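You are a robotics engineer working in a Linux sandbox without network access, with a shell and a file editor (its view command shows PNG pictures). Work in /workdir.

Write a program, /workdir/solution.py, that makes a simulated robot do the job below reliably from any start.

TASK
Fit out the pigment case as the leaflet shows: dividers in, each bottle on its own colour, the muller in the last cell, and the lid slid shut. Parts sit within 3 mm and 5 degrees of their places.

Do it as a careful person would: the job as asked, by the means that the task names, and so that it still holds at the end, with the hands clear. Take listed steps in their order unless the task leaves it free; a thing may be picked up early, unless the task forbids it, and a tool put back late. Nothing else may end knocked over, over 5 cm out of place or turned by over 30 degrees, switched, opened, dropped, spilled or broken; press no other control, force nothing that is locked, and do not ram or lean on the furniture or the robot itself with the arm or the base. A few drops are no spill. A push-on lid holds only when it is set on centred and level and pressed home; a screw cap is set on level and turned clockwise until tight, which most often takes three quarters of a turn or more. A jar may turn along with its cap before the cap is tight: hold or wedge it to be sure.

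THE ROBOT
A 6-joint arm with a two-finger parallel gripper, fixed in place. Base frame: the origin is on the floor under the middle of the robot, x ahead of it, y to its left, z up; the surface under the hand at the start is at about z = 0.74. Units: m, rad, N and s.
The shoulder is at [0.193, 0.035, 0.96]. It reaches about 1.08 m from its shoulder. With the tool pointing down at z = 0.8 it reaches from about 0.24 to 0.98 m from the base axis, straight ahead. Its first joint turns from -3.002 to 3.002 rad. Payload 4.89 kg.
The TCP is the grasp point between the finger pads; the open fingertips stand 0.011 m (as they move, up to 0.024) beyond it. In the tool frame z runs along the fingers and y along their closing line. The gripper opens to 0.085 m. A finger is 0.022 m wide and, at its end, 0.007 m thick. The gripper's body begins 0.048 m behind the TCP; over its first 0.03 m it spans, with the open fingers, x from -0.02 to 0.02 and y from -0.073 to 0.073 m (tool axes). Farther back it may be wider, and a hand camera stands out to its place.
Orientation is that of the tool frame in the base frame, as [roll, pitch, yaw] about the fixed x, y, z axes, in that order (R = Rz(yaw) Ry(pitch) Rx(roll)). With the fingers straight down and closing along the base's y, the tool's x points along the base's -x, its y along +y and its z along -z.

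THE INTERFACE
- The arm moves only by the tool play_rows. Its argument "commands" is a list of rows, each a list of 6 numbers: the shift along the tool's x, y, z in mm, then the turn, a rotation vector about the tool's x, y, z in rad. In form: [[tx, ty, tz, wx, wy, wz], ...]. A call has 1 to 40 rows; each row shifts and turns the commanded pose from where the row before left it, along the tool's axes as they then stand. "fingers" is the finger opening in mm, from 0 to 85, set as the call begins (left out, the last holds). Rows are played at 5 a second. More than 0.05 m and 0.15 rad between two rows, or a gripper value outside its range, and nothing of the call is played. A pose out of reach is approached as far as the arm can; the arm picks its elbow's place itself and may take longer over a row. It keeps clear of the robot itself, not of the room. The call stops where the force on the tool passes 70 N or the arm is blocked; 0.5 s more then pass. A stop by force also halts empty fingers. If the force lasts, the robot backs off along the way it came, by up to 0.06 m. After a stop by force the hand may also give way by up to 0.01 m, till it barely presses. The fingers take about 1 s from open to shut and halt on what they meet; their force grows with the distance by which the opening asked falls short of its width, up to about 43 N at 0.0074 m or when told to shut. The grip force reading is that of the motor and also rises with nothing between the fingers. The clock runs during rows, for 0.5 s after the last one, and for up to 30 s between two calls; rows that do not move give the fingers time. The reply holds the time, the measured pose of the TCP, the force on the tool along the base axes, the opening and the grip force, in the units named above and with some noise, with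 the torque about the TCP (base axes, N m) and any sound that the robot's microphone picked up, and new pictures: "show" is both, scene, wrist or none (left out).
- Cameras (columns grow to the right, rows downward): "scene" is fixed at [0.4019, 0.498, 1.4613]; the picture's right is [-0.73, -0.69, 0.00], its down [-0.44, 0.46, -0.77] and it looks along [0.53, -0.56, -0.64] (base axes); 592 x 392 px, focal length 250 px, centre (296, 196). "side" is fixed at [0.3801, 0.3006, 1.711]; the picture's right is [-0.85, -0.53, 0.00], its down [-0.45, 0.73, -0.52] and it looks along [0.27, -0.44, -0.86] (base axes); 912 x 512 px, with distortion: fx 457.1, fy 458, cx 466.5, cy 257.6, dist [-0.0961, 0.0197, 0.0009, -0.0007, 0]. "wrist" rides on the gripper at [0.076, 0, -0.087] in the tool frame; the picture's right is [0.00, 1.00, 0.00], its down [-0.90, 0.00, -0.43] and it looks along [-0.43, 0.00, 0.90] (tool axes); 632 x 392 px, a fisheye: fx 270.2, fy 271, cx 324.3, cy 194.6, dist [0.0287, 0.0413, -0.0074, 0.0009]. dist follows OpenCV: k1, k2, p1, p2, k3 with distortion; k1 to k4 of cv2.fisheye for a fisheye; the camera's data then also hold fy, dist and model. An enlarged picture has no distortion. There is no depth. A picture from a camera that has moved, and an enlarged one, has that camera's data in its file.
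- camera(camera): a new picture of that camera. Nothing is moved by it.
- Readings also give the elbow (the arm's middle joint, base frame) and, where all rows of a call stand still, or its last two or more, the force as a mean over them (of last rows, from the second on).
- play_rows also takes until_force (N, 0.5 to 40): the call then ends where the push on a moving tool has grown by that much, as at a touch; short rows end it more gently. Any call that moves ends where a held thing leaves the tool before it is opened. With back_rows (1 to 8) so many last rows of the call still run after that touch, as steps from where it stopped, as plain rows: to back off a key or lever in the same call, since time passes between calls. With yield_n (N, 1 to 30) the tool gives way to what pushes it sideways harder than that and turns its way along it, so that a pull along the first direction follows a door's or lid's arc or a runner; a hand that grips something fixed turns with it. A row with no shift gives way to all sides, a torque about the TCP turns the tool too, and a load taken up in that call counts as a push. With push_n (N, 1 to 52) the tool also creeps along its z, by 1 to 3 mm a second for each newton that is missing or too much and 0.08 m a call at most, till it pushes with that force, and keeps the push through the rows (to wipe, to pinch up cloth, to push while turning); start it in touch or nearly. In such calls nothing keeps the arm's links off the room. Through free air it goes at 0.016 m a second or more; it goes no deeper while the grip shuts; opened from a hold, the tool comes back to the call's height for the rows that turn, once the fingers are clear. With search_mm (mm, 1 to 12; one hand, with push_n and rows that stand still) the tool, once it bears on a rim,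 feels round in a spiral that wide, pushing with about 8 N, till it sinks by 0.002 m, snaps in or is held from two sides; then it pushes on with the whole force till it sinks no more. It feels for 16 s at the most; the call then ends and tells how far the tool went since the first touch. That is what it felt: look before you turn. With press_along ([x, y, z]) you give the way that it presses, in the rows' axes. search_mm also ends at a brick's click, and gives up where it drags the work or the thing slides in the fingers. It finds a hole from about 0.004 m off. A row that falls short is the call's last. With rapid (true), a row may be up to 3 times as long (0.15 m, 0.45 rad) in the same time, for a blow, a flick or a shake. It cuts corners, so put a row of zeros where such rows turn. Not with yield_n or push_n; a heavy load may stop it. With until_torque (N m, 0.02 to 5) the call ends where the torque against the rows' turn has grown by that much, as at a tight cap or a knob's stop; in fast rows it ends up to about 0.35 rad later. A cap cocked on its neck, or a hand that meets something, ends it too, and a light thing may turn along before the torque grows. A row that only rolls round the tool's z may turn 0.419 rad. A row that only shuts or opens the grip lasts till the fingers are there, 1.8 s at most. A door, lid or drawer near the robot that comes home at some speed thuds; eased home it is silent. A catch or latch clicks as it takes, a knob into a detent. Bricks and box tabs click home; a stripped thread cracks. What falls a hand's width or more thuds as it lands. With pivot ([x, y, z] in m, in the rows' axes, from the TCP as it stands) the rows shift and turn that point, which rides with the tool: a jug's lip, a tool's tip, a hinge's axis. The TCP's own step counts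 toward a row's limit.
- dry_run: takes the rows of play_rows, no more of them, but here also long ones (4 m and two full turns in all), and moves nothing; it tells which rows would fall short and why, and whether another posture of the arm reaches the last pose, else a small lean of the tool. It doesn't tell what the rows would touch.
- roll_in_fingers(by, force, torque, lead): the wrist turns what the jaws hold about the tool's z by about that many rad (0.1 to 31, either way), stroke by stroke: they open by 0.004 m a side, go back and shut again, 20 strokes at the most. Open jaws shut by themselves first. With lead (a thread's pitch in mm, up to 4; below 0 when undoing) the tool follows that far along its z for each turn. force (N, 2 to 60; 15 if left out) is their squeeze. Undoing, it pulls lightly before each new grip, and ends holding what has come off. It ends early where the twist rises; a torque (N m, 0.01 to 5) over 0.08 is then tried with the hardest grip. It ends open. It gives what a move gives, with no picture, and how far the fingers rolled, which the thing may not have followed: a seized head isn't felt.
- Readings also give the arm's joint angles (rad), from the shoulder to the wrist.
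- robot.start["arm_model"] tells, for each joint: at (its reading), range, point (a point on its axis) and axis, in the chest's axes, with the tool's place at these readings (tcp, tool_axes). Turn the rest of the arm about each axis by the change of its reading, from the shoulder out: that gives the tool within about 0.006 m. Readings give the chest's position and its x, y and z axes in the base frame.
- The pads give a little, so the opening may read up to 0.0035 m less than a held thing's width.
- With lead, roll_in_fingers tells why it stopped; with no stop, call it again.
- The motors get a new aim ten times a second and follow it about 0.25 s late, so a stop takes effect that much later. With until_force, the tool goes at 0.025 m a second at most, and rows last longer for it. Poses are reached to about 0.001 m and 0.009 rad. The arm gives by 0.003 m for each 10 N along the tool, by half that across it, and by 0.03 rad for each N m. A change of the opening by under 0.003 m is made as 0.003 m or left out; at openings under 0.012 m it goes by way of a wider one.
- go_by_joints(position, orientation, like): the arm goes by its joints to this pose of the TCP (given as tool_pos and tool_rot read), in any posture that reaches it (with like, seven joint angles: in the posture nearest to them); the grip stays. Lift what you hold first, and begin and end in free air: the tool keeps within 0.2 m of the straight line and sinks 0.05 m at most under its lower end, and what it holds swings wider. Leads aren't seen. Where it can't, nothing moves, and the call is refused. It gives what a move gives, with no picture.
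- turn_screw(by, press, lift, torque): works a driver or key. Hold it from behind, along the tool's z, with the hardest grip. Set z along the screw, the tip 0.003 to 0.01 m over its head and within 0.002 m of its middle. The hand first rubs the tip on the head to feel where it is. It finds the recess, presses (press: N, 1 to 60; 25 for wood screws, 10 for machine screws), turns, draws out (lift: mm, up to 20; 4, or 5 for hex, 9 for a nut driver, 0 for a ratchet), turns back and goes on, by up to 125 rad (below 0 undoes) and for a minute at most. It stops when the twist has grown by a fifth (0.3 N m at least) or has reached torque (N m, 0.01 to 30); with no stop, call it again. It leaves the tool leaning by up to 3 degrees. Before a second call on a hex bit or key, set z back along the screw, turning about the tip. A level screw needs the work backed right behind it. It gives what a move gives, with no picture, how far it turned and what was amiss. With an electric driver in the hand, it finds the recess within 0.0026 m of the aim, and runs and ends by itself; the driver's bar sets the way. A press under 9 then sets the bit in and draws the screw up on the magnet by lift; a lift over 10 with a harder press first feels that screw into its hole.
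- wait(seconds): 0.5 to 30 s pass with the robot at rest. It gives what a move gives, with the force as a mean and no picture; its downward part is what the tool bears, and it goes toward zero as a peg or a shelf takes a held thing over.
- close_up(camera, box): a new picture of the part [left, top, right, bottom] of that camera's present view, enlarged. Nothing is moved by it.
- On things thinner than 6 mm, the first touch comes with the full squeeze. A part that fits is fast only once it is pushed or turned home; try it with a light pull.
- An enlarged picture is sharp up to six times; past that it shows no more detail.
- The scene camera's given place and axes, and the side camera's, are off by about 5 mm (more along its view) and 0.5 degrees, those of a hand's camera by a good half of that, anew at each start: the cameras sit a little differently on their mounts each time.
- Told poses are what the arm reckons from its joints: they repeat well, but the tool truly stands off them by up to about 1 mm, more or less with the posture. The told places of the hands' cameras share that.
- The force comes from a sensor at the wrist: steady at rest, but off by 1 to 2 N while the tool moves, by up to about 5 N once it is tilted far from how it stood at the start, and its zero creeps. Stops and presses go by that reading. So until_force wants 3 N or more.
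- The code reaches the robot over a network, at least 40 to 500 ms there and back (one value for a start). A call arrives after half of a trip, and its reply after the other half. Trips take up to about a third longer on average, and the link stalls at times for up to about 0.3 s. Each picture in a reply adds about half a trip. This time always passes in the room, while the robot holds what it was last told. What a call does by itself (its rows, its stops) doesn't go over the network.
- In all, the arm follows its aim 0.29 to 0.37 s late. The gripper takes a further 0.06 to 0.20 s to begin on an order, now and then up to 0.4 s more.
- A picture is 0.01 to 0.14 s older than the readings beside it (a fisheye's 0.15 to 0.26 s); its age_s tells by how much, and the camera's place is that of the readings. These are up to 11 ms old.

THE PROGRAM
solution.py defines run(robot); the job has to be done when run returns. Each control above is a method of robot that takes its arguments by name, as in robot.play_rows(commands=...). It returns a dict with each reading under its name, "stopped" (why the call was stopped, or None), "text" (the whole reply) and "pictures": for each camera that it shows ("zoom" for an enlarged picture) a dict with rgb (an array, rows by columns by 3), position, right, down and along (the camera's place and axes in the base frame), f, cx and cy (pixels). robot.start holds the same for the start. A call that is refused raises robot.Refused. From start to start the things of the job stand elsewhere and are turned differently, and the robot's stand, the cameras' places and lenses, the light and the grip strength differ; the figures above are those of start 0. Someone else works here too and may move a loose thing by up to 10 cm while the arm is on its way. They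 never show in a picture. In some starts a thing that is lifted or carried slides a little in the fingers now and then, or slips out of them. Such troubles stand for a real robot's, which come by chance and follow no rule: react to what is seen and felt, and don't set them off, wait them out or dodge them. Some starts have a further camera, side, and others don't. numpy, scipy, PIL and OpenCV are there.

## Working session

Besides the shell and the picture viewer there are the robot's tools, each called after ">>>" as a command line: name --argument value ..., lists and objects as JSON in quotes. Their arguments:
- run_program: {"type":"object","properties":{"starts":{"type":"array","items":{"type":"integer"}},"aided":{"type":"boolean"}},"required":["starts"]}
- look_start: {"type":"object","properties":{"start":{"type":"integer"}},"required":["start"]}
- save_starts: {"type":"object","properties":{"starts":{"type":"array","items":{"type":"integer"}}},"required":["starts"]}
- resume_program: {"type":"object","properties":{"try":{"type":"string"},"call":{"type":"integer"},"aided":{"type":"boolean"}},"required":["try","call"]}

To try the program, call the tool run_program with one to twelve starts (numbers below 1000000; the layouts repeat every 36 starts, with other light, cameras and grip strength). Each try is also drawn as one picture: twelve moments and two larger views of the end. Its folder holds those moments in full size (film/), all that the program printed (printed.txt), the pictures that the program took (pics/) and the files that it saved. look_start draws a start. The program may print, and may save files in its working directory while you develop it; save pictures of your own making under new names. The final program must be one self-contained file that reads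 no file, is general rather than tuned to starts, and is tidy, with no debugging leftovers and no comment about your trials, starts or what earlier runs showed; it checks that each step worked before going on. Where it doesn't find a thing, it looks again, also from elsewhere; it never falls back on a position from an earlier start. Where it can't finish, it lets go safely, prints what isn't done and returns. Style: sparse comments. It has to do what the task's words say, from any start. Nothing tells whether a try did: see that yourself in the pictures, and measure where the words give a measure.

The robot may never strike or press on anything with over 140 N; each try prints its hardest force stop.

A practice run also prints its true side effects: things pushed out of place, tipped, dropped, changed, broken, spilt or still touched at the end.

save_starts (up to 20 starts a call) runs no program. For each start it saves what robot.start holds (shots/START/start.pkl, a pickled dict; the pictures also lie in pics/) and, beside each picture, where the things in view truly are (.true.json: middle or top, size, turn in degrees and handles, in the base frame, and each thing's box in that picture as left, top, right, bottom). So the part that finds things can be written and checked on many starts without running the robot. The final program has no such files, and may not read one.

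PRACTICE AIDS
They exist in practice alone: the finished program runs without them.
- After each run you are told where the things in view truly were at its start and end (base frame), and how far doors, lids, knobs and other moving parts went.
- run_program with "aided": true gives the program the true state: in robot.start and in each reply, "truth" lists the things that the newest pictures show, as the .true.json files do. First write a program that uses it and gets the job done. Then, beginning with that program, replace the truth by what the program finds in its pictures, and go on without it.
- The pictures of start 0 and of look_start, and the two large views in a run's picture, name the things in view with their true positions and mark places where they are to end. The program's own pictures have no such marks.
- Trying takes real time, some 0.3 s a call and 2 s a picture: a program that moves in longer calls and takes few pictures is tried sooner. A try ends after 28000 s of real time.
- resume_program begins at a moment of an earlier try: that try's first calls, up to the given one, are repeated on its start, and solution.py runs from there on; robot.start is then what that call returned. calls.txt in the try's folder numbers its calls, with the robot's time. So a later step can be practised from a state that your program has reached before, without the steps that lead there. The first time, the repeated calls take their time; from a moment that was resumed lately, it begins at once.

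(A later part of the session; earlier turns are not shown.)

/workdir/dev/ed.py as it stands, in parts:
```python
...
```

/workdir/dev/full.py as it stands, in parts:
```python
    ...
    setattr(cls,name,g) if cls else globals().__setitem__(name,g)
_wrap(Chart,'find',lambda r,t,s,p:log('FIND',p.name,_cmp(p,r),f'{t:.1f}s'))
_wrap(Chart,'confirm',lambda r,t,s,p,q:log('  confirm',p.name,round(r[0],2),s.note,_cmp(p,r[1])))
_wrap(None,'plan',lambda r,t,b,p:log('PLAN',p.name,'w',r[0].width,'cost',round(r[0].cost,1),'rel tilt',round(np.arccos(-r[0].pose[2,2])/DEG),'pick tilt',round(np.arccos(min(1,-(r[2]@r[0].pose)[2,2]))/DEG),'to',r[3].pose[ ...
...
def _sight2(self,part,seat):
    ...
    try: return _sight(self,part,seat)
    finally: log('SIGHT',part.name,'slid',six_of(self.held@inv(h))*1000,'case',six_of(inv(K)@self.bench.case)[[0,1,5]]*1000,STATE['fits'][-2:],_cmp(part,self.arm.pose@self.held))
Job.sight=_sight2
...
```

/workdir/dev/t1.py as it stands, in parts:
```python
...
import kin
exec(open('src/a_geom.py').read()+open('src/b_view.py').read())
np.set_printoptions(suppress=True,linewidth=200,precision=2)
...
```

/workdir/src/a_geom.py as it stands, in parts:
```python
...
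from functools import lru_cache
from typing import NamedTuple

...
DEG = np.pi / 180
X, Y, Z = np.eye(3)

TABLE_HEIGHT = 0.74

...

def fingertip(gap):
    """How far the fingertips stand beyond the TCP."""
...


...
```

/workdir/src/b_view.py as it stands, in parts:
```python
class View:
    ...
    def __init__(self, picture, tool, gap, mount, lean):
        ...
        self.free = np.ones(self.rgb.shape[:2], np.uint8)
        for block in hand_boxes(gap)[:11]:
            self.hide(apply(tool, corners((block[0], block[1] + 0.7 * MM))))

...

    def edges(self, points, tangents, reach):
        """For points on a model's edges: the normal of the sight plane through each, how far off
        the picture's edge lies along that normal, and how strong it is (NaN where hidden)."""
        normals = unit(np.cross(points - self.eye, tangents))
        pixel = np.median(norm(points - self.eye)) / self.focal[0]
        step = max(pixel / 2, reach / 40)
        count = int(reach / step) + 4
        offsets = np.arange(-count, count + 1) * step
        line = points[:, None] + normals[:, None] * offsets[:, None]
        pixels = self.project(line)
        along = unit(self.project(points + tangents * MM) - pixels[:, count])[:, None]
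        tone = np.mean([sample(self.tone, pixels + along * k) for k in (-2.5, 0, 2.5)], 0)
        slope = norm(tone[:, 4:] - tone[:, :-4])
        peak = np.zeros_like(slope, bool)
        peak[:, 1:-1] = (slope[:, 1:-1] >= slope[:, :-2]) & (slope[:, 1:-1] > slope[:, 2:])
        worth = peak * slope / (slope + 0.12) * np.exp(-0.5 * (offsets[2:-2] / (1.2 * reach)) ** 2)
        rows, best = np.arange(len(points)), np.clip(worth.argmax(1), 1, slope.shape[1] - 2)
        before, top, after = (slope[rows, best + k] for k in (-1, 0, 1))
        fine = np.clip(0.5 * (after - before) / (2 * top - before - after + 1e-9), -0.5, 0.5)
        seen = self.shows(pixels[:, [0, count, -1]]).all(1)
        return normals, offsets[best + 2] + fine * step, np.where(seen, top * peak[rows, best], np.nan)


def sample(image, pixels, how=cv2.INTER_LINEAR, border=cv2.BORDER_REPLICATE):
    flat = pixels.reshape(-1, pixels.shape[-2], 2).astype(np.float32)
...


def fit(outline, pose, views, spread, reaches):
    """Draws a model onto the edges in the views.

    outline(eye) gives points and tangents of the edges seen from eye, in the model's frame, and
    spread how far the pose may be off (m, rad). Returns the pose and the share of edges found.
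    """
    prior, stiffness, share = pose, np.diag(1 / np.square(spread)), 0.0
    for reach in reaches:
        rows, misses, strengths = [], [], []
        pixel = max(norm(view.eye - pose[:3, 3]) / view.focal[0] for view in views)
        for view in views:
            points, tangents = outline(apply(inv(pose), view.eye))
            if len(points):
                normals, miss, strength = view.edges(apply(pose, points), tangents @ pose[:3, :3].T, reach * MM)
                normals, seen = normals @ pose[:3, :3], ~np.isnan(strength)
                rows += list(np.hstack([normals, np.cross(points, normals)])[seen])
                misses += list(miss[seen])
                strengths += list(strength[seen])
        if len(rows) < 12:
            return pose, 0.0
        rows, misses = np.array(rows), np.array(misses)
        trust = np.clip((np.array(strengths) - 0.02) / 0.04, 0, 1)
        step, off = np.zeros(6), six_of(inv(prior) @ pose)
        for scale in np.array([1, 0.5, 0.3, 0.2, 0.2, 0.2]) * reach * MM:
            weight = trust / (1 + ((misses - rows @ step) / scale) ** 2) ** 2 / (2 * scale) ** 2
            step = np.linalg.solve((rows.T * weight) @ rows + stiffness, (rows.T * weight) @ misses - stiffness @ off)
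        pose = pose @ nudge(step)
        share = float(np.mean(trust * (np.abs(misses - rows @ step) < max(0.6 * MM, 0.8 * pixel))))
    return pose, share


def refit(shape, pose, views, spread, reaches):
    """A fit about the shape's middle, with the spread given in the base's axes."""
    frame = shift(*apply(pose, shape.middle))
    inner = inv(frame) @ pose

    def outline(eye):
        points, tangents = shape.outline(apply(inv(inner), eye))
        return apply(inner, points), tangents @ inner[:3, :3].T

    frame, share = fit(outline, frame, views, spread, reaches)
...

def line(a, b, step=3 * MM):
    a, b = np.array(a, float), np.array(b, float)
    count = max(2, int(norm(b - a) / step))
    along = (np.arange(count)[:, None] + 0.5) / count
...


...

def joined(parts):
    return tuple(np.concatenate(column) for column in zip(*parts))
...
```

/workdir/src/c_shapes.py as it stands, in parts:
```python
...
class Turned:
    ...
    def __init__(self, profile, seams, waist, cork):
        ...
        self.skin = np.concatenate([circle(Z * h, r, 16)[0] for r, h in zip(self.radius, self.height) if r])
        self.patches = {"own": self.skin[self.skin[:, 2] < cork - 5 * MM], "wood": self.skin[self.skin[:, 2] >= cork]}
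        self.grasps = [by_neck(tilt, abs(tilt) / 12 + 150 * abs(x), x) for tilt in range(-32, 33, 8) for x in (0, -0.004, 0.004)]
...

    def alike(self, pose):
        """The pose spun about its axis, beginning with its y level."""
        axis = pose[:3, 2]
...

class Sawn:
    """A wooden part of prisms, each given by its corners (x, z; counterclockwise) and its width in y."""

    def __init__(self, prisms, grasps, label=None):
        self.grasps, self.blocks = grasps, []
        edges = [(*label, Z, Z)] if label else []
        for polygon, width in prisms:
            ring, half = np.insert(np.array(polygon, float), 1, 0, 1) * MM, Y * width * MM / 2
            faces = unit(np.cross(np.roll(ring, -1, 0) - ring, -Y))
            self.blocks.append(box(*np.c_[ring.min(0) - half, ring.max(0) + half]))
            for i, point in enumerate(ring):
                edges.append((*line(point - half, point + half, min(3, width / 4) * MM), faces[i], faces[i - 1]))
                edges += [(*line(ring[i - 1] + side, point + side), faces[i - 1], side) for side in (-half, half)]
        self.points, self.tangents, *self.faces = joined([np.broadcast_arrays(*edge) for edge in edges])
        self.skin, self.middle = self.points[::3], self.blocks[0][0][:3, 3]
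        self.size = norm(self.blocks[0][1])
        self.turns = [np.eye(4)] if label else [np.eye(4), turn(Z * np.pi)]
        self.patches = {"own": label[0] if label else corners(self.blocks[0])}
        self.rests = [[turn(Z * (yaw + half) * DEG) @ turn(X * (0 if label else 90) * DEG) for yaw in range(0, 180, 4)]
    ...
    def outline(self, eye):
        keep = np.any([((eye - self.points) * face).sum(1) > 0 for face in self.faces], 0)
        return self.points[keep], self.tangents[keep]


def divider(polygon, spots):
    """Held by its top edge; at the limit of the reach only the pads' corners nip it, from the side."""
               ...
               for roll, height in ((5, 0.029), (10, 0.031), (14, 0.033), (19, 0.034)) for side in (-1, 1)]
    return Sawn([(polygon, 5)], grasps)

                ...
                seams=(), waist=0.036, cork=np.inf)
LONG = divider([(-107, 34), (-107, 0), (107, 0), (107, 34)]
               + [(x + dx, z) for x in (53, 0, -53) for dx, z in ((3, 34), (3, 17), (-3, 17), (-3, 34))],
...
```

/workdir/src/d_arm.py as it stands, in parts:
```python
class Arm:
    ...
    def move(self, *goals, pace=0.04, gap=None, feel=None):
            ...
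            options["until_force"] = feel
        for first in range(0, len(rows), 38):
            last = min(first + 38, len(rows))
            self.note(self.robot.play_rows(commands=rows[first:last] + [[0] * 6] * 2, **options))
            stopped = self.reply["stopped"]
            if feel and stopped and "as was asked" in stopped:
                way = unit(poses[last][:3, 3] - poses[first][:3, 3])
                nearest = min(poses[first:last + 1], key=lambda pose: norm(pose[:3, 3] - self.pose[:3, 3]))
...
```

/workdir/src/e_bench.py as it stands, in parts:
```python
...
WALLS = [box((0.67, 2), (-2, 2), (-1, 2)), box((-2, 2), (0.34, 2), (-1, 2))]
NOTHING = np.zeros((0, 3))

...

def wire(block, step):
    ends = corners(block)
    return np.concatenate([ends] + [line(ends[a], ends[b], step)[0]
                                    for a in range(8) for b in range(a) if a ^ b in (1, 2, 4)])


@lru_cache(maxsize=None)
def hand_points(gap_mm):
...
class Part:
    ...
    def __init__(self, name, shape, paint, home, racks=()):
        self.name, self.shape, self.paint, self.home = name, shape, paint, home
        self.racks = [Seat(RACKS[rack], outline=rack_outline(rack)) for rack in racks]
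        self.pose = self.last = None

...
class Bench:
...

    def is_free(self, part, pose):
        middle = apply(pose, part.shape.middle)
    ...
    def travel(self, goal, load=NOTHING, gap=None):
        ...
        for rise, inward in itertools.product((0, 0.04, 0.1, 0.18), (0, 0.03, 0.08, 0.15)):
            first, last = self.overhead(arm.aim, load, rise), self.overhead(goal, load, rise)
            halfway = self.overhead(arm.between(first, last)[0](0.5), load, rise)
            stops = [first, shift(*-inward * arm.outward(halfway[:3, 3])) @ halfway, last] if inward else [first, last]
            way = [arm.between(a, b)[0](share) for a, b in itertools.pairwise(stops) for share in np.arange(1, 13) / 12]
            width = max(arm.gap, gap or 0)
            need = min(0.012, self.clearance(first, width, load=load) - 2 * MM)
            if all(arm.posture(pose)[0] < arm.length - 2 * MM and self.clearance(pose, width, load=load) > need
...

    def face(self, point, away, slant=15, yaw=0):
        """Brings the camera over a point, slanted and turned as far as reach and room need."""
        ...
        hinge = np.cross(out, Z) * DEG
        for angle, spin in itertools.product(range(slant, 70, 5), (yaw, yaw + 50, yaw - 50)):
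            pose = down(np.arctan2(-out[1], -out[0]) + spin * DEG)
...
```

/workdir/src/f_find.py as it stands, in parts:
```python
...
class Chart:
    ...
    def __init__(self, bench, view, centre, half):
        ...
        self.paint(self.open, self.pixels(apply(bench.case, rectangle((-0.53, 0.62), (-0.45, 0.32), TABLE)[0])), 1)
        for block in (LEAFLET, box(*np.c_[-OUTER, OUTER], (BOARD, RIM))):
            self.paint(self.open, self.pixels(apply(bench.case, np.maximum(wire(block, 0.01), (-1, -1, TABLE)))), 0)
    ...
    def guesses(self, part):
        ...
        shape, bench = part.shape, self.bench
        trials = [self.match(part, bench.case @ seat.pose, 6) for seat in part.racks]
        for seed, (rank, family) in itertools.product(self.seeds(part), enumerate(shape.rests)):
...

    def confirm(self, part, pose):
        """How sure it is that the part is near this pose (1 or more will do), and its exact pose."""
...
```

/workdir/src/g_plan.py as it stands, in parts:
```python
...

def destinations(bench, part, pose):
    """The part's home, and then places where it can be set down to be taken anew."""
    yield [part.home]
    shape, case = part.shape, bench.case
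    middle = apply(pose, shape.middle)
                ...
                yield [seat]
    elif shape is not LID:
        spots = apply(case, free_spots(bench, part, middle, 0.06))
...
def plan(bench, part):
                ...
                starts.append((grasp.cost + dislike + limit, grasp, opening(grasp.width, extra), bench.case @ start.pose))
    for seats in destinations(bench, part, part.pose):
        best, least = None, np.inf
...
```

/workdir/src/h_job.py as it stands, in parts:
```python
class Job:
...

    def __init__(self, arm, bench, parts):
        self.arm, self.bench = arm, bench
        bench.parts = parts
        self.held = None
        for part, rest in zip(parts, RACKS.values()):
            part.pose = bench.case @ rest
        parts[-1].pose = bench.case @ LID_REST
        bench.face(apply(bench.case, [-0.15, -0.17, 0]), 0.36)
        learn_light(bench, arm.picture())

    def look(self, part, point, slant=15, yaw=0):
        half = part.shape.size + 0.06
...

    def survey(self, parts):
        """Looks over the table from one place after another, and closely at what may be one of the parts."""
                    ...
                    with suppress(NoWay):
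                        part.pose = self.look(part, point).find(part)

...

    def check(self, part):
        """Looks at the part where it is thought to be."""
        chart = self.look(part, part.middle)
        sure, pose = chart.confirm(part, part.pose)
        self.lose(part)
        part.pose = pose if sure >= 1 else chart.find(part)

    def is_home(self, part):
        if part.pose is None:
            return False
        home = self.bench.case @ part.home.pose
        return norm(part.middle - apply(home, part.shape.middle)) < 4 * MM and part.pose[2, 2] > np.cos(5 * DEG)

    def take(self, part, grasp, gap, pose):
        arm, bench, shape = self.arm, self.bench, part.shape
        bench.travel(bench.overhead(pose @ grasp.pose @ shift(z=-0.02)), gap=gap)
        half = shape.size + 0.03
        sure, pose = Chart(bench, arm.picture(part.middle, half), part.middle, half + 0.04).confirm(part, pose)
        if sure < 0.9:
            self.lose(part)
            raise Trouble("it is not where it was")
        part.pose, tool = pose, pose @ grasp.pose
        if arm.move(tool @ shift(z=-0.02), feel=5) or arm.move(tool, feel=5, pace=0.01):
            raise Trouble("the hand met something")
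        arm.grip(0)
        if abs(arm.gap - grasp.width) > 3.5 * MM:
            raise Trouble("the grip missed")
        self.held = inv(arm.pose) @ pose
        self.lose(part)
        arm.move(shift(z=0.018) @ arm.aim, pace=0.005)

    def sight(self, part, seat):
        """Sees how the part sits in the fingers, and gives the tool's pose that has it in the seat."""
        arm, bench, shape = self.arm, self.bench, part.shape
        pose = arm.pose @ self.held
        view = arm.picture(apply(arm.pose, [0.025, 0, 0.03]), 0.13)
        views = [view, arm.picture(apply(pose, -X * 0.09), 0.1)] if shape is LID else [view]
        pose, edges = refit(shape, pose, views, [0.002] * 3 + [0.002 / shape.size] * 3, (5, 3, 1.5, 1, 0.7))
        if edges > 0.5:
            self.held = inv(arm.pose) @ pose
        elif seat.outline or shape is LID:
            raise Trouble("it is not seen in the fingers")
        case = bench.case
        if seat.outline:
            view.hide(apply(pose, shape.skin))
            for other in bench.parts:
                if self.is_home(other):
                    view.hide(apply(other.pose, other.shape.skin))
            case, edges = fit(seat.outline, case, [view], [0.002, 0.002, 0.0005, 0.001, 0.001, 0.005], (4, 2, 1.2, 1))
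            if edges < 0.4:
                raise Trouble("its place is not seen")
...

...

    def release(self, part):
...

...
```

View /workdir/pics/m.png

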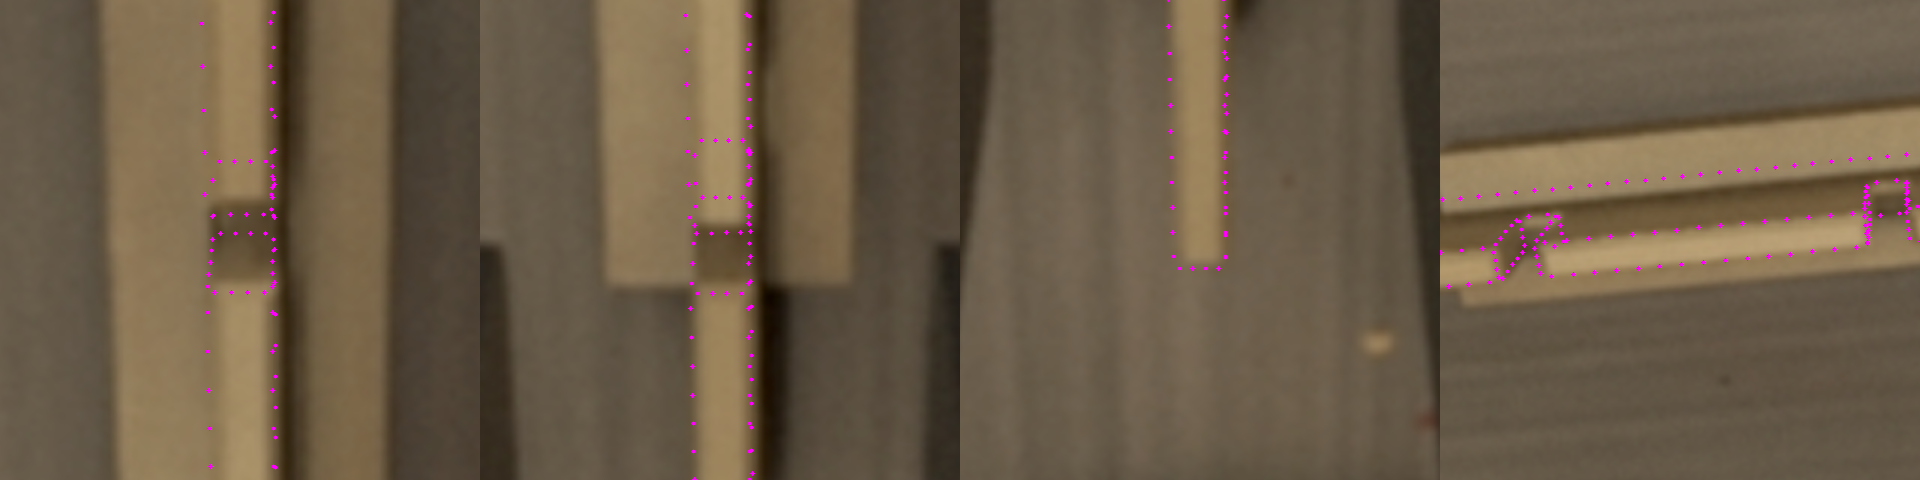

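```bash
cd /workdir && cat > /tmp/e.py <<'E'
exec(open('dev/ed.py').read())
sub('src/a_geom.py','''def fingertip(gap):''','''def in_sight(points, eye, blocks):
    """Which points none of the boxes hides from the eye."""
    seen = np.ones(len(points), bool)
    for pose, half in blocks:
        start, end = apply(inv(pose), points), apply(inv(pose), eye)
        cuts = [(side * (half - 0.2 * MM) - start) / (end - start + 1e-12) for side in (-1, 1)]
        seen &= np.minimum(*cuts).max(1, initial=0) >= np.maximum(*cuts).min(1, initial=1)
    return seen


def fingertip(gap):''')
sub('src/b_view.py','hand_boxes(gap)[:11]','hand_boxes(gap + 2 * MM)[:11]')
block('src/b_view.py','    def edges(self','def sample','''    def edges(self, points, tangents, reach):
        """For those points on a model's edges that are in view: the points, the normals of their sight
        planes, and how far along these the picture's clearest edges lie and how strong they are."""
        normals = unit(np.cross(points - self.eye, tangents))
        step = max(np.median(norm(points - self.eye)) / self.focal[0] / 2, reach / 40)
        count = int(reach / step) + 4
        offsets = np.arange(-count, count + 1) * step
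        pixels = self.project(points[:, None] + normals[:, None] * offsets[:, None])
        along = unit(self.project(points + tangents * MM) - pixels[:, count])[:, None]
        tone = np.mean([sample(self.tone, pixels + along * k) for k in (-2, 0, 2)], 0)
        shown = self.shows(pixels)
        slope = norm(tone[:, 4:] - tone[:, :-4])
        before, top, after = slope[:, :-2], slope[:, 1:-1], slope[:, 2:]
        strength = top * ((top >= before) & (top > after) & shown[:, 3:-3])
        place = offsets[3:-3] + step * np.clip(0.5 * (after - before) / (2 * top - before - after + 1e-9), -0.5, 0.5)
        best = np.argsort(-strength, 1)[:, :4]
        found = points, normals, np.take_along_axis(place, best, 1), np.take_along_axis(strength, best, 1)
        return [each[shown[:, count]] for each in found]


''')
sub('src/b_view.py','count = int(reach / step) + 4','count = int(reach / step) + 5')
block('src/b_view.py','def fit(','def line(','''def fit(outline, pose, views, spread, reaches):
    """Draws a model onto the edges in the views, from many trial poses at first.

    outline(eye) gives points and tangents of the edges seen from eye, in the model's frame, spread
    how far the pose may be off (m, rad) and reaches how far each round looks (mm). Returns the pose
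    and the share of the edges that were found.
    """
    prior, stiffness, share = pose, 1 / np.square(spread), 0.0
    for reach in np.multiply(reaches, MM):
        outlines = [(view, *outline(apply(inv(pose), view.eye))) for view in views]
        found = [view.edges(apply(pose, points), tangents @ pose[:3, :3].T, reach)
                 for view, points, tangents in outlines if len(points)]
        if sum(len(each[0]) for each in found) < 12:
            return pose, 0.0
        points, normals, places, strengths = joined(found)
        normals = normals @ pose[:3, :3]
        rows = np.c_[normals, np.cross(apply(inv(pose), points), normals)]
        trust = np.clip((strengths - 0.02) / 0.04, 0, 1)
        worth = trust * strengths / (strengths + 0.1)
        off = six_of(inv(prior) @ pose)
        steps = np.random.default_rng(0).uniform(-1.7, 1.7, (150 if reach > 2.9 * MM else 1, 6)) * spread
        steps[0] = 0
        steps *= np.minimum(1, reach / (np.abs(steps @ rows.T).max(1, keepdims=True) + 1e-12))
        for scale in np.geomspace(0.5 * reach, 0.25 * MM + 0.08 * reach, 6):
            misses = places - (steps @ rows.T)[..., None]
            pull = worth / (1 + (misses / scale) ** 2) ** 2
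            pull *= pull == pull.max(2, keepdims=True)
            scores = pull.sum((1, 2)) - 0.5 * (steps + off) ** 2 @ stiffness
            left = (rows.T * pull.sum(2)[:, None]) @ rows / scale ** 2 + np.diag(stiffness)
            right = (pull * places).sum(2) @ rows / scale ** 2 - stiffness * off
            steps = np.linalg.solve(left, right[..., None])[..., 0]
        best = scores.argmax()
        pose = pose @ nudge(steps[best])
        pixel = max(norm(view.eye - pose[:3, 3]) / view.focal[0] for view in views)
        share = float((trust * (np.abs(misses[best]) < max(0.7 * MM, pixel))).max(1).mean())
    return pose, share


def refit(shape, pose, views, spread, reaches, frame=None, screens=()):
    """Fits a shape behind some boxes. The spread holds in a frame: the base's axes at its middle, if none is given."""
    frame = shift(*apply(pose, shape.middle)) if frame is None else frame
    inner = inv(frame) @ pose
    screens = [(inv(pose) @ where, half) for where, half in screens]

    def outline(eye):
        eye = apply(inv(inner), eye)
        points, tangents = shape.outline(eye)
        seen = in_sight(points, eye, screens)
        return apply(inner, points[seen]), tangents[seen] @ inner[:3, :3].T

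    frame, share = fit(outline, frame, views, spread, reaches)
    return frame @ inner, share


''')
sub('src/b_view.py','''def joined(parts):''','''def box_edges(block, step):
    ends = corners(block)
    return joined([line(ends[a], ends[b], step) for a in range(8) for b in range(a) if a ^ b in (1, 2, 4)])


def joined(parts):''','count = max(2, int(norm(b - a) / step))','count = max(4 if step < 4 * MM else 2, int(norm(b - a) / step))')
block('src/e_bench.py','def wire','@lru_cache','''def wire(block, step):
    return np.r_[corners(block), box_edges(block, step)[0]]


''')
block('src/c_shapes.py','class Sawn','    def alike(self, pose):\n        return [pose','''class Sawn:
    """A wooden part of boxes, given by their spans in mm, with the lines that show on it."""

    def __init__(self, spans, grasps, marks=(), label=None):
        self.grasps = grasps
        self.blocks = [box(*np.multiply(each, MM)) for each in spans]
        points, tangents = joined([box_edges(block, 3 * MM) for block in self.blocks])
        free = np.sum([distance(block, points) < 0.1 * MM for block in self.blocks], 0) == 1
        self.points, self.tangents = joined([(points[free], tangents[free]), *marks])
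        self.skin = np.concatenate([wire(block, 0.01) for block in self.blocks])
        bounds = box(*np.c_[points.min(0), points.max(0)])
        self.middle, self.size = bounds[0][:3, 3], norm(bounds[1])
        self.turns = [np.eye(4)] if label else [np.eye(4), turn(Z * np.pi)]
        self.patches = {"own": label[0] if label else corners(bounds)}
        self.rests = [[turn(Z * (yaw + half) * DEG) @ turn(X * (0 if label else 90) * DEG) for yaw in range(0, 180, 4)]
                      for half in (0, 180)]

''')
sub('src/c_shapes.py','''        keep = np.any([((eye - self.points) * face).sum(1) > 0 for face in self.faces], 0)
''','''        keep = in_sight(self.points, eye, self.blocks)
''','def divider(polygon, spots):','def divider(pieces, spots, seams=()):',
'''    return Sawn([(polygon, 5)], grasps)''','''    marks = [line((x * MM, -2 * MM, 0.034), (x * MM, 2 * MM, 0.034)) for x in seams]
    return Sawn([(x, (-2.5, 2.5), z) for x, z in pieces], grasps, marks)''',
'''        self.patches = {"own": self.skin[self''','''        self.blocks = [box((-0.01, 0.01), (-0.01, 0.01), (0, self.height[-1]))]
        self.patches = {"own": self.skin[self''')
block('src/c_shapes.py','LONG = divider',None,'''LONG = divider([((-107, 107), (0, 17))] + [(x, (17, 34)) for x in ((-107, -56), (-50, -3), (3, 50), (56, 107))],
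               [(-26, 0), (26, 0.5), (-80, 3)])
SHORT = divider([((-54, -4), (0, 34)), ((-4, 4), (17, 34)), ((4, 54), (0, 34))],
                [(-22, 0), (22, 0.5), (-43, 1)], seams=(-4, 4))
LABEL = rectangle((-0.095, 0.055), (-0.0425, 0.0425), 0.003)
LID = Sawn([((-111, 111), (-54, 54), (-3, 3)), ((68, 86), (-20, 20), (3, 23))],
           [pinch((0.077, 0, 0.0055 + 0.011 * np.sin(abs(tilt) * DEG)), tilt, 0.018, abs(tilt) / 10, yaw)
            for tilt in range(-40, 41, 5) for yaw in (-90, 90)], [LABEL], LABEL)
''')
s=open('src/e_bench.py').read(); a=s.index('def wire'); b=s.index('@lru_cache'); w=s[a:b]; open('src/e_bench.py','w').write(s[:a]+s[b:])
sub('src/b_view.py','def joined(parts):',w+'def joined(parts):')
E
python3 /tmp/e.py && cat > /tmp/q.py <<'E'
exec(open('dev/lib.py').read())
rng=np.random.default_rng(1)
def t(run,n,shape,P0,extra=[]):
    v=load(run,n); P=v.case@P0; sc=[(v.case@a,h) for a,h in low_fixtures()[3:]+extra]
    for k in range(4):
        Q=P@nudge(rng.uniform(-1,1,6)*[.005,.003,0,.03,0,.02]); t0=time.time()
        R,sh=refit(shape,Q,[v],[.003,.003,.0005,.02,.02,.02],(7,3,1.2,1.2),screens=sc)
        print(run,n,six_of(inv(P)@R)*1000,round(sh,2),round(time.time()-t0,2))
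t('018_start25',30,SHORT,RACKS['middle']); t('018_start25',30,SHORT,RACKS['near']); t('018_start29',22,LONG,RACKS['long']); t('018_start29',24,LONG,RACKS['long']); t('018_start2',33,SHORT,RACKS['long']); t('018_start0',34,SHORT,shift(.053)@turn(Z*np.pi/2),LONG.blocks)
E
python3 /tmp/q.py
```

```text
018_start25 30 [ 0.01  1.32 -0.05 33.71 -6.41  1.03] 1.0 0.03
018_start25 30 [ 0.08  0.11 -0.02 -2.13 -7.95  0.66] 0.99 0.03
018_start25 30 [ 0.02  0.15 -0.06 -0.82 -6.7   0.54] 0.99 0.03
018_start25 30 [ 0.01  0.14 -0.07 -1.15 -6.47  0.71] 0.99 0.03
018_start25 30 [  5.47   4.82   0.04 -16.36  -4.43   5.84] 0.49 0.03
018_start25 30 [-2.63 -1.46  0.05 32.55 -4.37  2.76] 0.32 0.03
018_start25 30 [ -4.73   4.2    0.05 -33.56  -3.91   3.68] 0.52 0.03
018_start25 30 [-1.5  -2.64  0.02 -2.58 -1.38  1.  ] 0.34 0.03
018_start29 22 [-0.69  0.49 -0.45  5.71 -4.52 -0.36] 0.79 0.06
018_start29 22 [-6.89  0.57  0.    7.45 -4.58 -0.09] 0.71 0.06
018_start29 22 [-0.68  0.49 -0.45  5.82 -4.24 -0.36] 0.78 0.06
018_start29 22 [-0.68  0.53 -0.45  7.08 -4.4  -0.36] 0.78 0.06
018_start29 24 [-0.46  0.8  -0.37 20.07  1.2   0.21] 0.89 0.06
018_start29 24 [-0.48  0.86 -0.35 21.81  0.42 -0.03] 0.89 0.06
018_start29 24 [-0.47  0.83 -0.35 21.21  0.73  0.1 ] 0.89 0.06
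018_start29 24 [-0.48  0.84 -0.36 21.29  0.25 -0.05] 0.89 0.06
018_start2 33 [-0.14 -0.37  0.15 17.54  4.31  0.18] 0.96 0.03
018_start2 33 [ 0.03 -1.09  0.03 -3.14  0.41 -1.55] 0.91 0.03
018_start2 33 [  0.46  -2.66  -0.03 -46.57 -10.13  -4.68] 0.91 0.03
018_start2 33 [-0.04 -0.72  0.09  6.8   2.07  0.02] 0.95 0.03
018_start0 34 [  0.48  -0.9   -0.05 -15.9   -2.25  -0.96] 0.99 0.03
018_start0 34 [ -0.01  -0.92  -0.08 -16.69  10.91  -2.09] 0.96 0.03
018_start0 34 [  0.76  -0.88  -0.   -14.64 -12.2    0.47] 0.9 0.03
018_start0 34 [  0.42  -0.89  -0.06 -15.52  -0.55  -0.99] 0.98 0.03
```

```bash
cd /workdir && cat > /tmp/e.py <<'E'
exec(open('dev/ed.py').read())
block('src/f_find.py','    def confirm(self',None,'''
class Look:
    """Close pictures of one place, taken from stations (slant, offset to the side) or from where the hand is."""

    def __init__(self, bench, point, half, stations=((10, -0.06), (32, 0.06))):
        self.bench, self.charts = bench, []
        for station in stations or [None]:
            if station:
                bench.face(point, 0.24, *station)
            self.charts.append(Chart(bench, bench.arm.picture(point, half), point, half + 0.04))

    def confirm(self, part, pose, play=3 * MM):
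        """How sure it is that the part is near this pose (1 or more will do), and its exact pose."""
        shape, views, angle = part.shape, [chart.view for chart in self.charts], 1.5 * play / part.shape.size
        screens, reaches = self.bench.screens(part, pose), (2 * play / MM, play / MM, 1.2, 1.2)
        height, depth = pose[2, 3], play if len(views) > 1 else 0.5 * MM
        pose, edges = refit(shape, pose, views, [play, play, depth] + [angle] * 3, reaches, screens=screens)
        if pose[2, 2] > np.cos(4 * DEG):
            pose = placed(swing(pose[:3, 2], Z) @ pose, [*pose[:2, 3], height if abs(pose[2, 3] - height) < 2 * MM else pose[2, 3]])
            pose, edges = refit(shape, pose, views, [play, play, 0.3 * MM, 0.01, 0.01, angle], (2, 1.2), screens=screens)
        colour = np.mean([chart.match(part, pose, 1)[0] for chart in self.charts])
        self.note = (round(colour, 2), round(edges, 2))
        return min((colour + 2 * edges) / 1.9, colour / 0.3), pose

    def find(self, part, hints=()):
        """The part's exact pose, or None."""
        poses = [pose for chart in self.charts for _, pose in chart.guesses(part)[:5]]
        sure, pose = max((self.confirm(part, pose) for pose in [*hints, *poses]), key=first, default=(0, None))
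        return pose if sure >= 1 else None
''')
sub('src/f_find.py','''trials = [self.match(part, bench.case @ seat.pose, 6) for seat in part.racks]''','''trials = [self.match(part, bench.case @ seat.pose, 0) for seat in part.racks]''',
'''        for block in (LEAFLET, box(*np.c_[-OUTER, OUTER], (BOARD, RIM))):''','''        for block in (LEAFLET, box(*np.c_[-OUTER, OUTER], (BOARD, RIM)), *RAILS):''')
sub('src/a_geom.py','from typing','from operator import itemgetter\nfrom typing','X, Y, Z = np.eye(3)\n','X, Y, Z = np.eye(3)\nfirst = itemgetter(0)\n')
block('src/e_bench.py','NOTHING =','@lru_cache','''RAILS = [box(np.multiply((-1, 1), 0.076 if name == "long" else 0.04), (-0.0115, 0.0115), (-0.003, 0.01), rack)
         for name, rack in RACKS.items()]
NOTHING = np.zeros((0, 3))


def low_fixtures():
    """The table, the board, the case and the racks, in the case's frame."""
    (ix, iy), (ox, oy) = INNER, OUTER
    return [box((-2, 2), (-2, 2), (-1, TABLE)), WORK_BOARD, box((-0.124, 0.124), (-0.071, 0.071), (BOARD, 0)),
            box((-ox, ox), (iy, oy), (0, RIM)), box((-ox, ox), (-oy, -iy), (0, RIM)),
            box((-ox, -ix), (-oy, oy), (0, RIM)), box((ix, ox), (-oy, oy), (0, SILL)), *RAILS]


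''')
sub('src/e_bench.py','''    def is_free(self''','''    def screens(self, part, pose):
        """The boxes that may hide some of the part at this pose."""
        owners = [(self.case, self.fixtures[3:])]
        owners += [(other.pose, other.shape.blocks) for other in self.parts if other is not part and other.pose is not None]
        blocks = [(frame @ where, half) for frame, blocks in owners for where, half in blocks]
        return [block for block in blocks if distance(block, pose[:3, 3]) < part.shape.size + 0.06]

    def is_free(self''','''        self.racks = [Seat(RACKS[rack], outline=rack_outline(rack)) for rack in racks]
''','''        self.racks = racks
''','def face(self, point, away, slant=15, yaw=0):','def face(self, point, away, slant=15, aside=0.0):',
'''        for angle, spin in itertools.product(range(slant, 70, 5), (yaw, yaw + 50, yaw - 50)):''','''        point = point + aside * np.cross(Z, out)
        for angle, spin in itertools.product(range(slant, 70, 5), (0, 50, -50)):''')
s=open('src/e_bench.py').read().replace('first, last = self.overhead','start, end = self.overhead').replace('between(first, last)','between(start, end)').replace('[first, shift','[start, shift').replace('@ halfway, last] if inward else [first, last]','@ halfway, end] if inward else [start, end]').replace('clearance(first,','clearance(start,'); open('src/e_bench.py','w').write(s)
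s=open('src/d_arm.py').read().replace('for first in','for begin in').replace('min(first + 38','min(begin + 38').replace('rows[first:last]','rows[begin:last]').replace('poses[first','poses[begin').replace('last = min','end = min').replace(':last',':end').replace('poses[last]','poses[end]'); open('src/d_arm.py','w').write(s)
block('src/g_plan.py','def destinations','    shape, case','''def stopovers(bench, part, pose):
    """Places where the part can be set down to be taken anew."""
''')
sub('src/g_plan.py','in destinations(bench, part, part.pose):','in itertools.chain([[part.home]], stopovers(bench, part, part.pose)):','    elif shape is not LID:','    else:')
block('src/h_job.py','    def __init__','    def survey','''    def __init__(self, arm, bench, parts):
        self.arm, self.bench = arm, bench
        bench.parts = parts
        self.held = None
        for part, rest in zip(parts, RACKS.values()):
            part.pose = bench.case @ rest
        parts[-1].pose = bench.case @ LID_REST
        bench.face(apply(bench.case, [-0.15, -0.17, 0]), 0.36)
        learn_light(bench, arm.picture())

''')
sub('src/h_job.py','part.pose = self.look(part, point).find(part)','part.pose = Look(bench, point, part.shape.size + 0.06).find(part)')
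block('src/h_job.py','    def check(self','    def is_home','''    def check(self, part):
        """Looks at the part where it is thought to be."""
        bench, pose, half = self.bench, part.pose, part.shape.size + 0.06
        if self.is_home(part):
            sure, part.pose = Look(bench, part.middle, half, [(5, 0)]).confirm(part, pose, 1.5 * MM)
            if sure >= 1 and self.is_home(part):
                return
        self.lose(part)
        part.pose = Look(bench, part.last, half).find(part, [pose])

''')
block('src/h_job.py','    def take(self','    def steady','''    def take(self, part, grasp, gap, pose):
        arm, bench, back = self.arm, self.bench, shift(z=-0.02)
        bench.travel(bench.overhead(pose @ grasp.pose @ back), gap=gap)
        hover = arm.aim
        sure, pose = Look(bench, part.middle, part.shape.size + 0.03, ()).confirm(part, pose, 1.5 * MM)
        if sure < 0.9:
            raise Trouble("it is not where it was")
        part.pose, tool = pose, pose @ grasp.pose
        if arm.move(tool @ back, feel=5):
            arm.move(hover)
            raise Trouble("the hand met something")
        if not arm.move(tool, feel=5, pace=0.01):
            arm.grip(0)
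        if abs(arm.gap - grasp.width) > 3.5 * MM:
            arm.grip(gap)
            arm.move(tool @ back, hover, pace=0.02)
            raise Trouble("the grip missed")
        self.held = inv(arm.pose) @ pose
        self.lose(part)
        arm.move(shift(z=0.018) @ arm.aim, pace=0.005)

    def holds(self):
        return self.held is not None and self.arm.gap > 1.2 * MM

    def sight(self, part, seat):
        """Sees how the part sits in the fingers, and gives the tool's pose that has it in the seat."""
        arm, bench, shape = self.arm, self.bench, part.shape
        pose = arm.pose @ self.held
        view = arm.picture(apply(arm.pose, [0.025, 0, 0.03]), 0.13)
        views = [view, arm.picture(apply(pose, -X * 0.09), 0.1)] if shape is LID else [view]
        pads, trials = arm.pose @ shift(z=fingertip(arm.gap) - 0.006), []
        for play, doubt in ((1.5, 0), (5, 0.04)):
            spread = np.array([play, 0.5, play, 8, 20 * play, 8]) * MM
            seen, edges = refit(shape, pose, views, spread, (2 * play, play, 1.2, 1, 0.7), pads)
            trials.append((edges - doubt, seen))
        edges, pose = max(trials, key=first)
        if edges > 0.6:
            self.held = inv(arm.pose) @ pose
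        elif seat is part.home or not self.holds():
            raise Trouble("it is not seen in the fingers")
        case = bench.case
        if seat.outline:
            view.hide(apply(pose, shape.skin))
            for other in bench.parts:
                if self.is_home(other):
                    view.hide(apply(other.pose, other.shape.skin))
            case, edges = fit(seat.outline, case, [view], [0.002, 0.002, 0.0005, 0.001, 0.001, 0.005], (4, 2, 1.2, 1))
            if edges < 0.5:
                raise Trouble("its place is not seen")
            if seat.outline is case_outline:
                bench.case = bench.case @ nudge(six_of(inv(bench.case) @ case) * [1, 1, 0, 0, 0, 1])
        return case @ seat.pose @ inv(self.held)

''')
sub('src/h_job.py','elif seat is part.home or','elif seat.out is part.home.out or')
block('src/h_job.py','    def release(self','def run(','''    def put(self, part, seat):
        arm = self.arm
        (self.lower if seat.out[2] else self.slide)(part, seat)
        part.pose, self.held = arm.pose @ self.held, None
        arm.grip(opening(arm.gap))
        arm.move(shift(z=0.02) @ arm.aim, pace=0.01)

    def put_aside(self, part):
        """Sets the held part down out of the way."""
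        arm, bench = self.arm, self.bench
        for seats in stopovers(bench, part, arm.pose @ self.held):
            seat = self.holds() and best_seat(bench, part, inv(self.held), opening(arm.gap), seats)[1]
            if seat:
                with suppress(Trouble):
                    self.put(part, seat)

    def fit_in(self, part):
        for attempt in range(10):
            try:
                if part.pose is not None and (attempt or part.racks):
                    self.check(part)
                if part.pose is None:
                    self.survey([other for other in self.bench.parts if other.pose is None])
                if part.pose is None:
                    return False
                if self.is_home(part):
                    return True
                grasp, gap, pose, seat = plan(self.bench, part)
                self.take(part, grasp, gap, pose)
                self.put(part, seat)
            except Trouble as trouble:
                print(f"{part.name}: {trouble}")
                if self.holds():
                    self.put_aside(part)
                if self.holds():
                    return False
                if self.held is not None:
                    part.last, self.held = self.arm.pose[:3, 3] * (X + Y) + Z * self.bench.case[2, 3], None
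        return False


def kit():
    """The parts in the leaflet's order."""
    def home(pose):
        return Seat(pose, Z * (RIM + 4 * MM), case_outline)

    racks = [Seat(pose, outline=rack_outline(name)) for name, pose in RACKS.items()]
    parts = [Part("long divider", LONG, "wood", home(np.eye(4)), racks[:1])]
    parts += [Part("short divider", SHORT, "wood", home(shift(x) @ turn(Z * 90 * DEG)), racks) for x in (-PITCH, 0, PITCH)]
    parts += [Part(name, MULLER if name == "muller" else BOTTLE, name, home(shift(*cell))) for name, cell in CELLS.items()]
    return parts + [Part("lid", LID, "yellow ochre", Seat(shift(0.003, 0, 0.0597), X * 0.227), [Seat(LID_REST)])]


''')
sub('dev/full.py',"_wrap(Chart,'find',lambda r,t,s,p:","_wrap(Look,'find',lambda r,t,s,p,*a:","_wrap(Chart,'confirm',lambda r,t,s,p,q:log('  confirm',","_wrap(Look,'confirm',lambda r,t,s,p,q,*a:log('  confirm'+str(len(s.charts)),","STATE['fits'][-2:]","STATE['fits'][-3:]")
E
python3 /tmp/e.py && dev/mk.sh dev/full.py && python3 -m pyflakes solution.py 2>&1 | head; grep -n "first" src/*.py | cut -c1-140
```

```text
python3.13: No module named pyflakes
src/a_geom.py:21:first = itemgetter(0)
src/b_view.py:71:    """Draws a model onto the edges in the views, from many trial poses at first.
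src/c_shapes.py:44:        first = turn(Z * np.arctan2(axis[1], axis[0])) @ turn(Y * np.arctan2(norm(axis[:2]), axis[2]))
src/c_shapes.py:45:        return placed(first, pose[:3, 3]) @ self.turns
src/f_find.py:95:        """Poses at which the colours suggest the part, with their scores, the best first."""
src/f_find.py:143:        sure, pose = max((self.confirm(part, pose) for pose in [*hints, *poses]), key=first, default=(0, None))
src/g_plan.py:8:    """How awkward the first of these tool poses is for the arm; infinite unless all are reached."""
src/h_job.py:89:        edges, pose = max(trials, key=first)
```

>>> run_program --starts '[36,38,40,61,65]' --aided true

```text
start 36: the program ran to its end; ended at 779 s after 324 calls; force stops 0; side effects: none; picture: runs/019_start36/film.png
truly, at the start (base frame, m): long divider middle [0.604, -0.22, 0.772], turned -90.0 degrees; short divider middle [0.829, -0.565, 0.772], turned -90.0 degrees; short divider middle [0.779, -0.565, 0.772], turned -90.0 degrees; short divider middle [0.729, -0.565, 0.772], turned -90.0 degrees; ultramarine bottle middle [0.537, 0.031, 0.771], turned 8.0 degrees; malachite bottle middle [0.881, 0.035, 0.771], turned -120.0 degrees; yellow ochre bottle middle [0.666, 0.146, 0.778], turned -141.0 degrees; cinnabar bottle middle [0.787, 0.042, 0.778], turned -86.0 degrees; vine black bottle middle [0.921, 0.118, 0.76], turned -101.0 degrees; chalk white bottle middle [0.566, 0.208, 0.76], turned 170.0 degrees; violet earth bottle middle [0.613, 0.046, 0.778], turned 155.0 degrees; stone muller middle [0.637, -0.044, 0.778], turned 69.0 degrees; sliding lid middle [0.629, -0.51, 0.773], turned -90.0 degrees
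truly, at the end (base frame, m): long divider middle [0.749, -0.217, 0.777], turned -90.0 degrees; short divider middle [0.749, -0.271, 0.777], turned -180.0 degrees; short divider middle [0.749, -0.217, 0.777], turned 180.0 degrees; short divider middle [0.749, -0.165, 0.777], turned 0.0 degrees; ultramarine bottle middle [0.775, -0.138, 0.786], turned -112.0 degrees; malachite bottle middle [0.775, -0.19, 0.786], turned -108.0 degrees; yellow ochre bottle middle [0.775, -0.244, 0.786], turned -141.0 degrees; cinnabar bottle middle [0.776, -0.297, 0.786], turned -127.0 degrees; vine black bottle middle [0.722, -0.138, 0.786], turned -98.0 degrees; chalk white bottle middle [0.722, -0.191, 0.786], turned 93.0 degrees; violet earth bottle middle [0.723, -0.244, 0.786], turned 166.0 degrees; stone muller middle [0.723, -0.296, 0.786], turned 136.0 degrees; sliding lid middle [0.749, -0.222, 0.829], turned -90.0 degrees; pigment case middle [0.749, -0.218, 0.79], turned -90.0 degrees; pigment case leaflet middle [0.969, -0.25, 0.873], turned -90.0 degrees; pigment case work board middle [0.709, -0.249, 0.752], turned -90.0 degrees

start 38: the program ran to its end; ended at 642 s after 278 calls; force stops 0; side effects: none; picture: runs/019_start38/film.png
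truly, at the start (base frame, m): long divider middle [0.704, -0.27, 0.772], turned -90.0 degrees; short divider middle [0.929, -0.615, 0.772], turned -90.0 degrees; short divider middle [0.879, -0.615, 0.772], turned -90.0 degrees; short divider middle [0.829, -0.615, 0.772], turned -90.0 degrees; ultramarine bottle middle [0.636, -0.313, 0.771], turned 102.0 degrees; malachite bottle middle [0.733, -0.094, 0.778], turned -77.0 degrees; yellow ochre bottle middle [0.608, -0.14, 0.761], turned 87.0 degrees; cinnabar bottle middle [0.642, 0.117, 0.771], turned 73.0 degrees; vine black bottle middle [0.924, 0.093, 0.778], turned 152.0 degrees; chalk white bottle middle [0.766, 0.092, 0.778], turned 110.0 degrees; violet earth bottle middle [0.954, -0.024, 0.778], turned 104.0 degrees; stone muller middle [0.845, 0.051, 0.778], turned 111.0 degrees; sliding lid middle [0.729, -0.56, 0.773], turned -90.0 degrees; pigment case work board middle [0.809, -0.3, 0.752], turned -90.0 degrees; pigment case middle [0.849, -0.27, 0.79], turned -90.0 degrees
truly, at the end (base frame, m): long divider middle [0.849, -0.27, 0.777], turned -90.0 degrees; short divider middle [0.929, -0.615, 0.772], turned -90.0 degrees; short divider middle [0.819, -0.482, 0.763], turned -148.0 degrees; short divider middle [0.849, -0.216, 0.777], turned 180.0 degrees; ultramarine bottle middle [0.636, -0.313, 0.771], turned 102.0 degrees; malachite bottle middle [0.733, -0.094, 0.778], turned -77.0 degrees; yellow ochre bottle middle [0.608, -0.14, 0.761], turned 87.0 degrees; cinnabar bottle middle [0.642, 0.117, 0.771], turned 73.0 degrees; vine black bottle middle [0.924, 0.093, 0.778], turned 152.0 degrees; chalk white bottle middle [0.766, 0.092, 0.778], turned 110.0 degrees; violet earth bottle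 middle [0.954, -0.024, 0.778], turned 104.0 degrees; stone muller middle [0.845, 0.051, 0.778], turned 111.0 degrees; sliding lid middle [0.729, -0.56, 0.773], turned -90.0 degrees; pigment case work board middle [0.809, -0.3, 0.752], turned -90.0 degrees; pigment case middle [0.849, -0.27, 0.79], turned -90.0 degrees; pigment case leaflet middle [1.069, -0.3, 0.873], turned -90.0 degrees
short divider: its place is not seen
short divider: its place is not seen
short divider: stopped in row 23: the held thing left the tool; the commanded pose is now the measured one
short divider: the grip missed
short divider: the grip missed
short divider: the grip missed
short divider: the grip missed
short divider: the grip missed
short divider: the grip missed
short divider: the grip missed
short divider: the grip missed
short divider: the grip missed
not done: short divider

start 40: the program ran to its end; ended at 762 s after 334 calls; force stops 0; side effects: none; picture: runs/019_start40/film.png
truly, at the start (base frame, m): long divider middle [0.554, -0.17, 0.772], turned -90.0 degrees; short divider middle [0.779, -0.515, 0.772], turned -90.0 degrees; short divider middle [0.729, -0.515, 0.772], turned -90.0 degrees; short divider middle [0.679, -0.515, 0.772], turned -90.0 degrees; ultramarine bottle middle [0.604, 0.012, 0.778], turned -159.0 degrees; malachite bottle middle [0.644, 0.143, 0.778], turned 177.0 degrees; yellow ochre bottle middle [0.538, -0.024, 0.778], turned -4.0 degrees; cinnabar bottle middle [0.488, -0.234, 0.771], turned -135.0 degrees; vine black bottle middle [0.512, 0.103, 0.778], turned -35.0 degrees; chalk white bottle middle [0.794, 0.194, 0.778], turned 151.0 degrees; violet earth bottle middle [0.759, 0.085, 0.778], turned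 -90.0 degrees; stone muller middle [0.449, 0.195, 0.757], turned -58.0 degrees; sliding lid middle [0.579, -0.46, 0.773], turned -90.0 degrees; pigment case middle [0.699, -0.17, 0.79], turned -90.0 degrees; pigment case work board middle [0.659, -0.2, 0.752], turned -90.0 degrees
truly, at the end (base frame, m): long divider middle [0.7, -0.169, 0.777], turned -90.0 degrees; short divider middle [0.699, -0.221, 0.777], turned 0.0 degrees; short divider middle [0.699, -0.168, 0.777], turned 0.0 degrees; short divider middle [0.7, -0.115, 0.777], turned 0.0 degrees; ultramarine bottle middle [0.726, -0.09, 0.786], turned -107.0 degrees; malachite bottle middle [0.726, -0.142, 0.786], turned 169.0 degrees; yellow ochre bottle middle [0.726, -0.195, 0.786], turned 10.0 degrees; cinnabar bottle middle [0.726, -0.249, 0.786], turned -18.0 degrees; vine black bottle middle [0.673, -0.089, 0.786], turned -79.0 degrees; chalk white bottle middle [0.674, -0.142, 0.786], turned 154.0 degrees; violet earth bottle middle [0.674, -0.195, 0.786], turned -89.0 degrees; stone muller middle [0.672, -0.247, 0.786], turned 0.0 degrees; sliding lid middle [0.7, -0.173, 0.829], turned -90.0 degrees; pigment case middle [0.7, -0.169, 0.79], turned -90.0 degrees; pigment case leaflet middle [0.919, -0.2, 0.873], turned -90.0 degrees; pigment case work board middle [0.659, -0.2, 0.752], turned -90.0 degrees

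start 61: the program ran to its end; ended at 965 s after 405 calls; force stops 0; side effects: none; picture: runs/019_start61/film.png
truly, at the start (base frame, m): long divider middle [0.704, -0.12, 0.772], turned -90.0 degrees; short divider middle [0.929, -0.465, 0.772], turned -90.0 degrees; short divider middle [0.879, -0.465, 0.772], turned -90.0 degrees; short divider middle [0.829, -0.465, 0.772], turned -90.0 degrees; ultramarine bottle middle [0.602, 0.212, 0.76], turned 71.0 degrees; malachite bottle middle [0.888, 0.121, 0.778], turned -119.0 degrees; yellow ochre bottle middle [0.81, 0.189, 0.778], turned 27.0 degrees; cinnabar bottle middle [0.637, 0.098, 0.771], turned -86.0 degrees; vine black bottle middle [0.744, 0.054, 0.778], turned -100.0 degrees; chalk white bottle middle [0.73, 0.168, 0.778], turned 109.0 degrees; violet earth bottle middle [1.014, 0.145, 0.76], turned 112.0 degrees; stone muller middle [0.956, 0.237, 0.778], turned 61.0 degrees; sliding lid middle [0.729, -0.41, 0.773], turned -90.0 degrees
truly, at the end (base frame, m): long divider middle [0.85, -0.119, 0.777], turned -90.0 degrees; short divider middle [0.85, -0.171, 0.777], turned 0.0 degrees; short divider middle [0.85, -0.118, 0.777], turned -180.0 degrees; short divider middle [0.85, -0.065, 0.777], turned 0.0 degrees; ultramarine bottle middle [0.877, -0.039, 0.786], turned -90.0 degrees; malachite bottle middle [0.876, -0.092, 0.786], turned -115.0 degrees; yellow ochre bottle middle [0.877, -0.145, 0.786], turned 21.0 degrees; cinnabar bottle middle [0.877, -0.198, 0.786], turned 49.0 degrees; vine black bottle middle [0.823, -0.039, 0.786], turned -143.0 degrees; chalk white bottle middle [0.824, -0.092, 0.786], turned 100.0 degrees; violet earth bottle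 middle [0.824, -0.145, 0.786], turned -171.0 degrees; stone muller middle [0.823, -0.199, 0.786], turned -81.0 degrees; sliding lid middle [0.85, -0.123, 0.829], turned -90.0 degrees; pigment case middle [0.85, -0.119, 0.79], turned -90.0 degrees; pigment case leaflet middle [1.069, -0.15, 0.873], turned -90.0 degrees; pigment case work board middle [0.809, -0.15, 0.752], turned -90.0 degrees
short divider: its place is not seen
violet earth: it is not where it was

start 65: the program ran to its end; ended at 411 s after 202 calls; force stops 0; side effects: case rib1 is still touched; picture: runs/019_start65/film.png
truly, at the start (base frame, m): long divider middle [0.754, -0.07, 0.772], turned -90.0 degrees; short divider middle [0.979, -0.415, 0.772], turned -90.0 degrees; short divider middle [0.929, -0.415, 0.772], turned -90.0 degrees; short divider middle [0.879, -0.415, 0.772], turned -90.0 degrees; ultramarine bottle middle [0.849, 0.205, 0.778], turned 60.0 degrees; malachite bottle middle [0.959, 0.11, 0.778], turned -90.0 degrees; yellow ochre bottle middle [0.869, 0.321, 0.771], turned 65.0 degrees; cinnabar bottle middle [0.655, -0.149, 0.761], turned -99.0 degrees; vine black bottle middle [0.952, 0.288, 0.778], turned 37.0 degrees; chalk white bottle middle [0.78, 0.287, 0.778], turned 151.0 degrees; violet earth bottle middle [0.95, 0.199, 0.778], turned 3.0 degrees; stone muller middle [0.688, 0.197, 0.772], turned 74.0 degrees; sliding lid middle [0.779, -0.36, 0.773], turned -90.0 degrees
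truly, at the end (base frame, m): long divider middle [0.899, -0.07, 0.777], turned -90.0 degrees; short divider middle [0.977, -0.414, 0.894], turned -90.0 degrees; short divider middle [0.9, -0.069, 0.777], turned 180.0 degrees; short divider middle [0.899, -0.017, 0.777], turned 180.0 degrees; ultramarine bottle middle [0.849, 0.205, 0.778], turned 60.0 degrees; malachite bottle middle [0.959, 0.11, 0.778], turned -90.0 degrees; yellow ochre bottle middle [0.869, 0.321, 0.771], turned 65.0 degrees; cinnabar bottle middle [0.655, -0.149, 0.761], turned -100.0 degrees; vine black bottle middle [0.952, 0.288, 0.778], turned 38.0 degrees; chalk white bottle middle [0.78, 0.287, 0.778], turned 151.0 degrees; violet earth bottle middle [0.95, 0.199, 0.778], turned 4.0 degrees; stone muller middle [0.688, 0.197, 0.772], turned 74.0 degrees; sliding lid middle [0.779, -0.36, 0.773], turned -90.0 degrees; pigment case leaflet middle [1.119, -0.1, 0.873], turned -90.0 degrees; pigment case work board middle [0.859, -0.1, 0.752], turned -90.0 degrees; pigment case middle [0.899, -0.07, 0.79], turned -90.0 degrees
short divider: its place is not seen
not done: short divider
```

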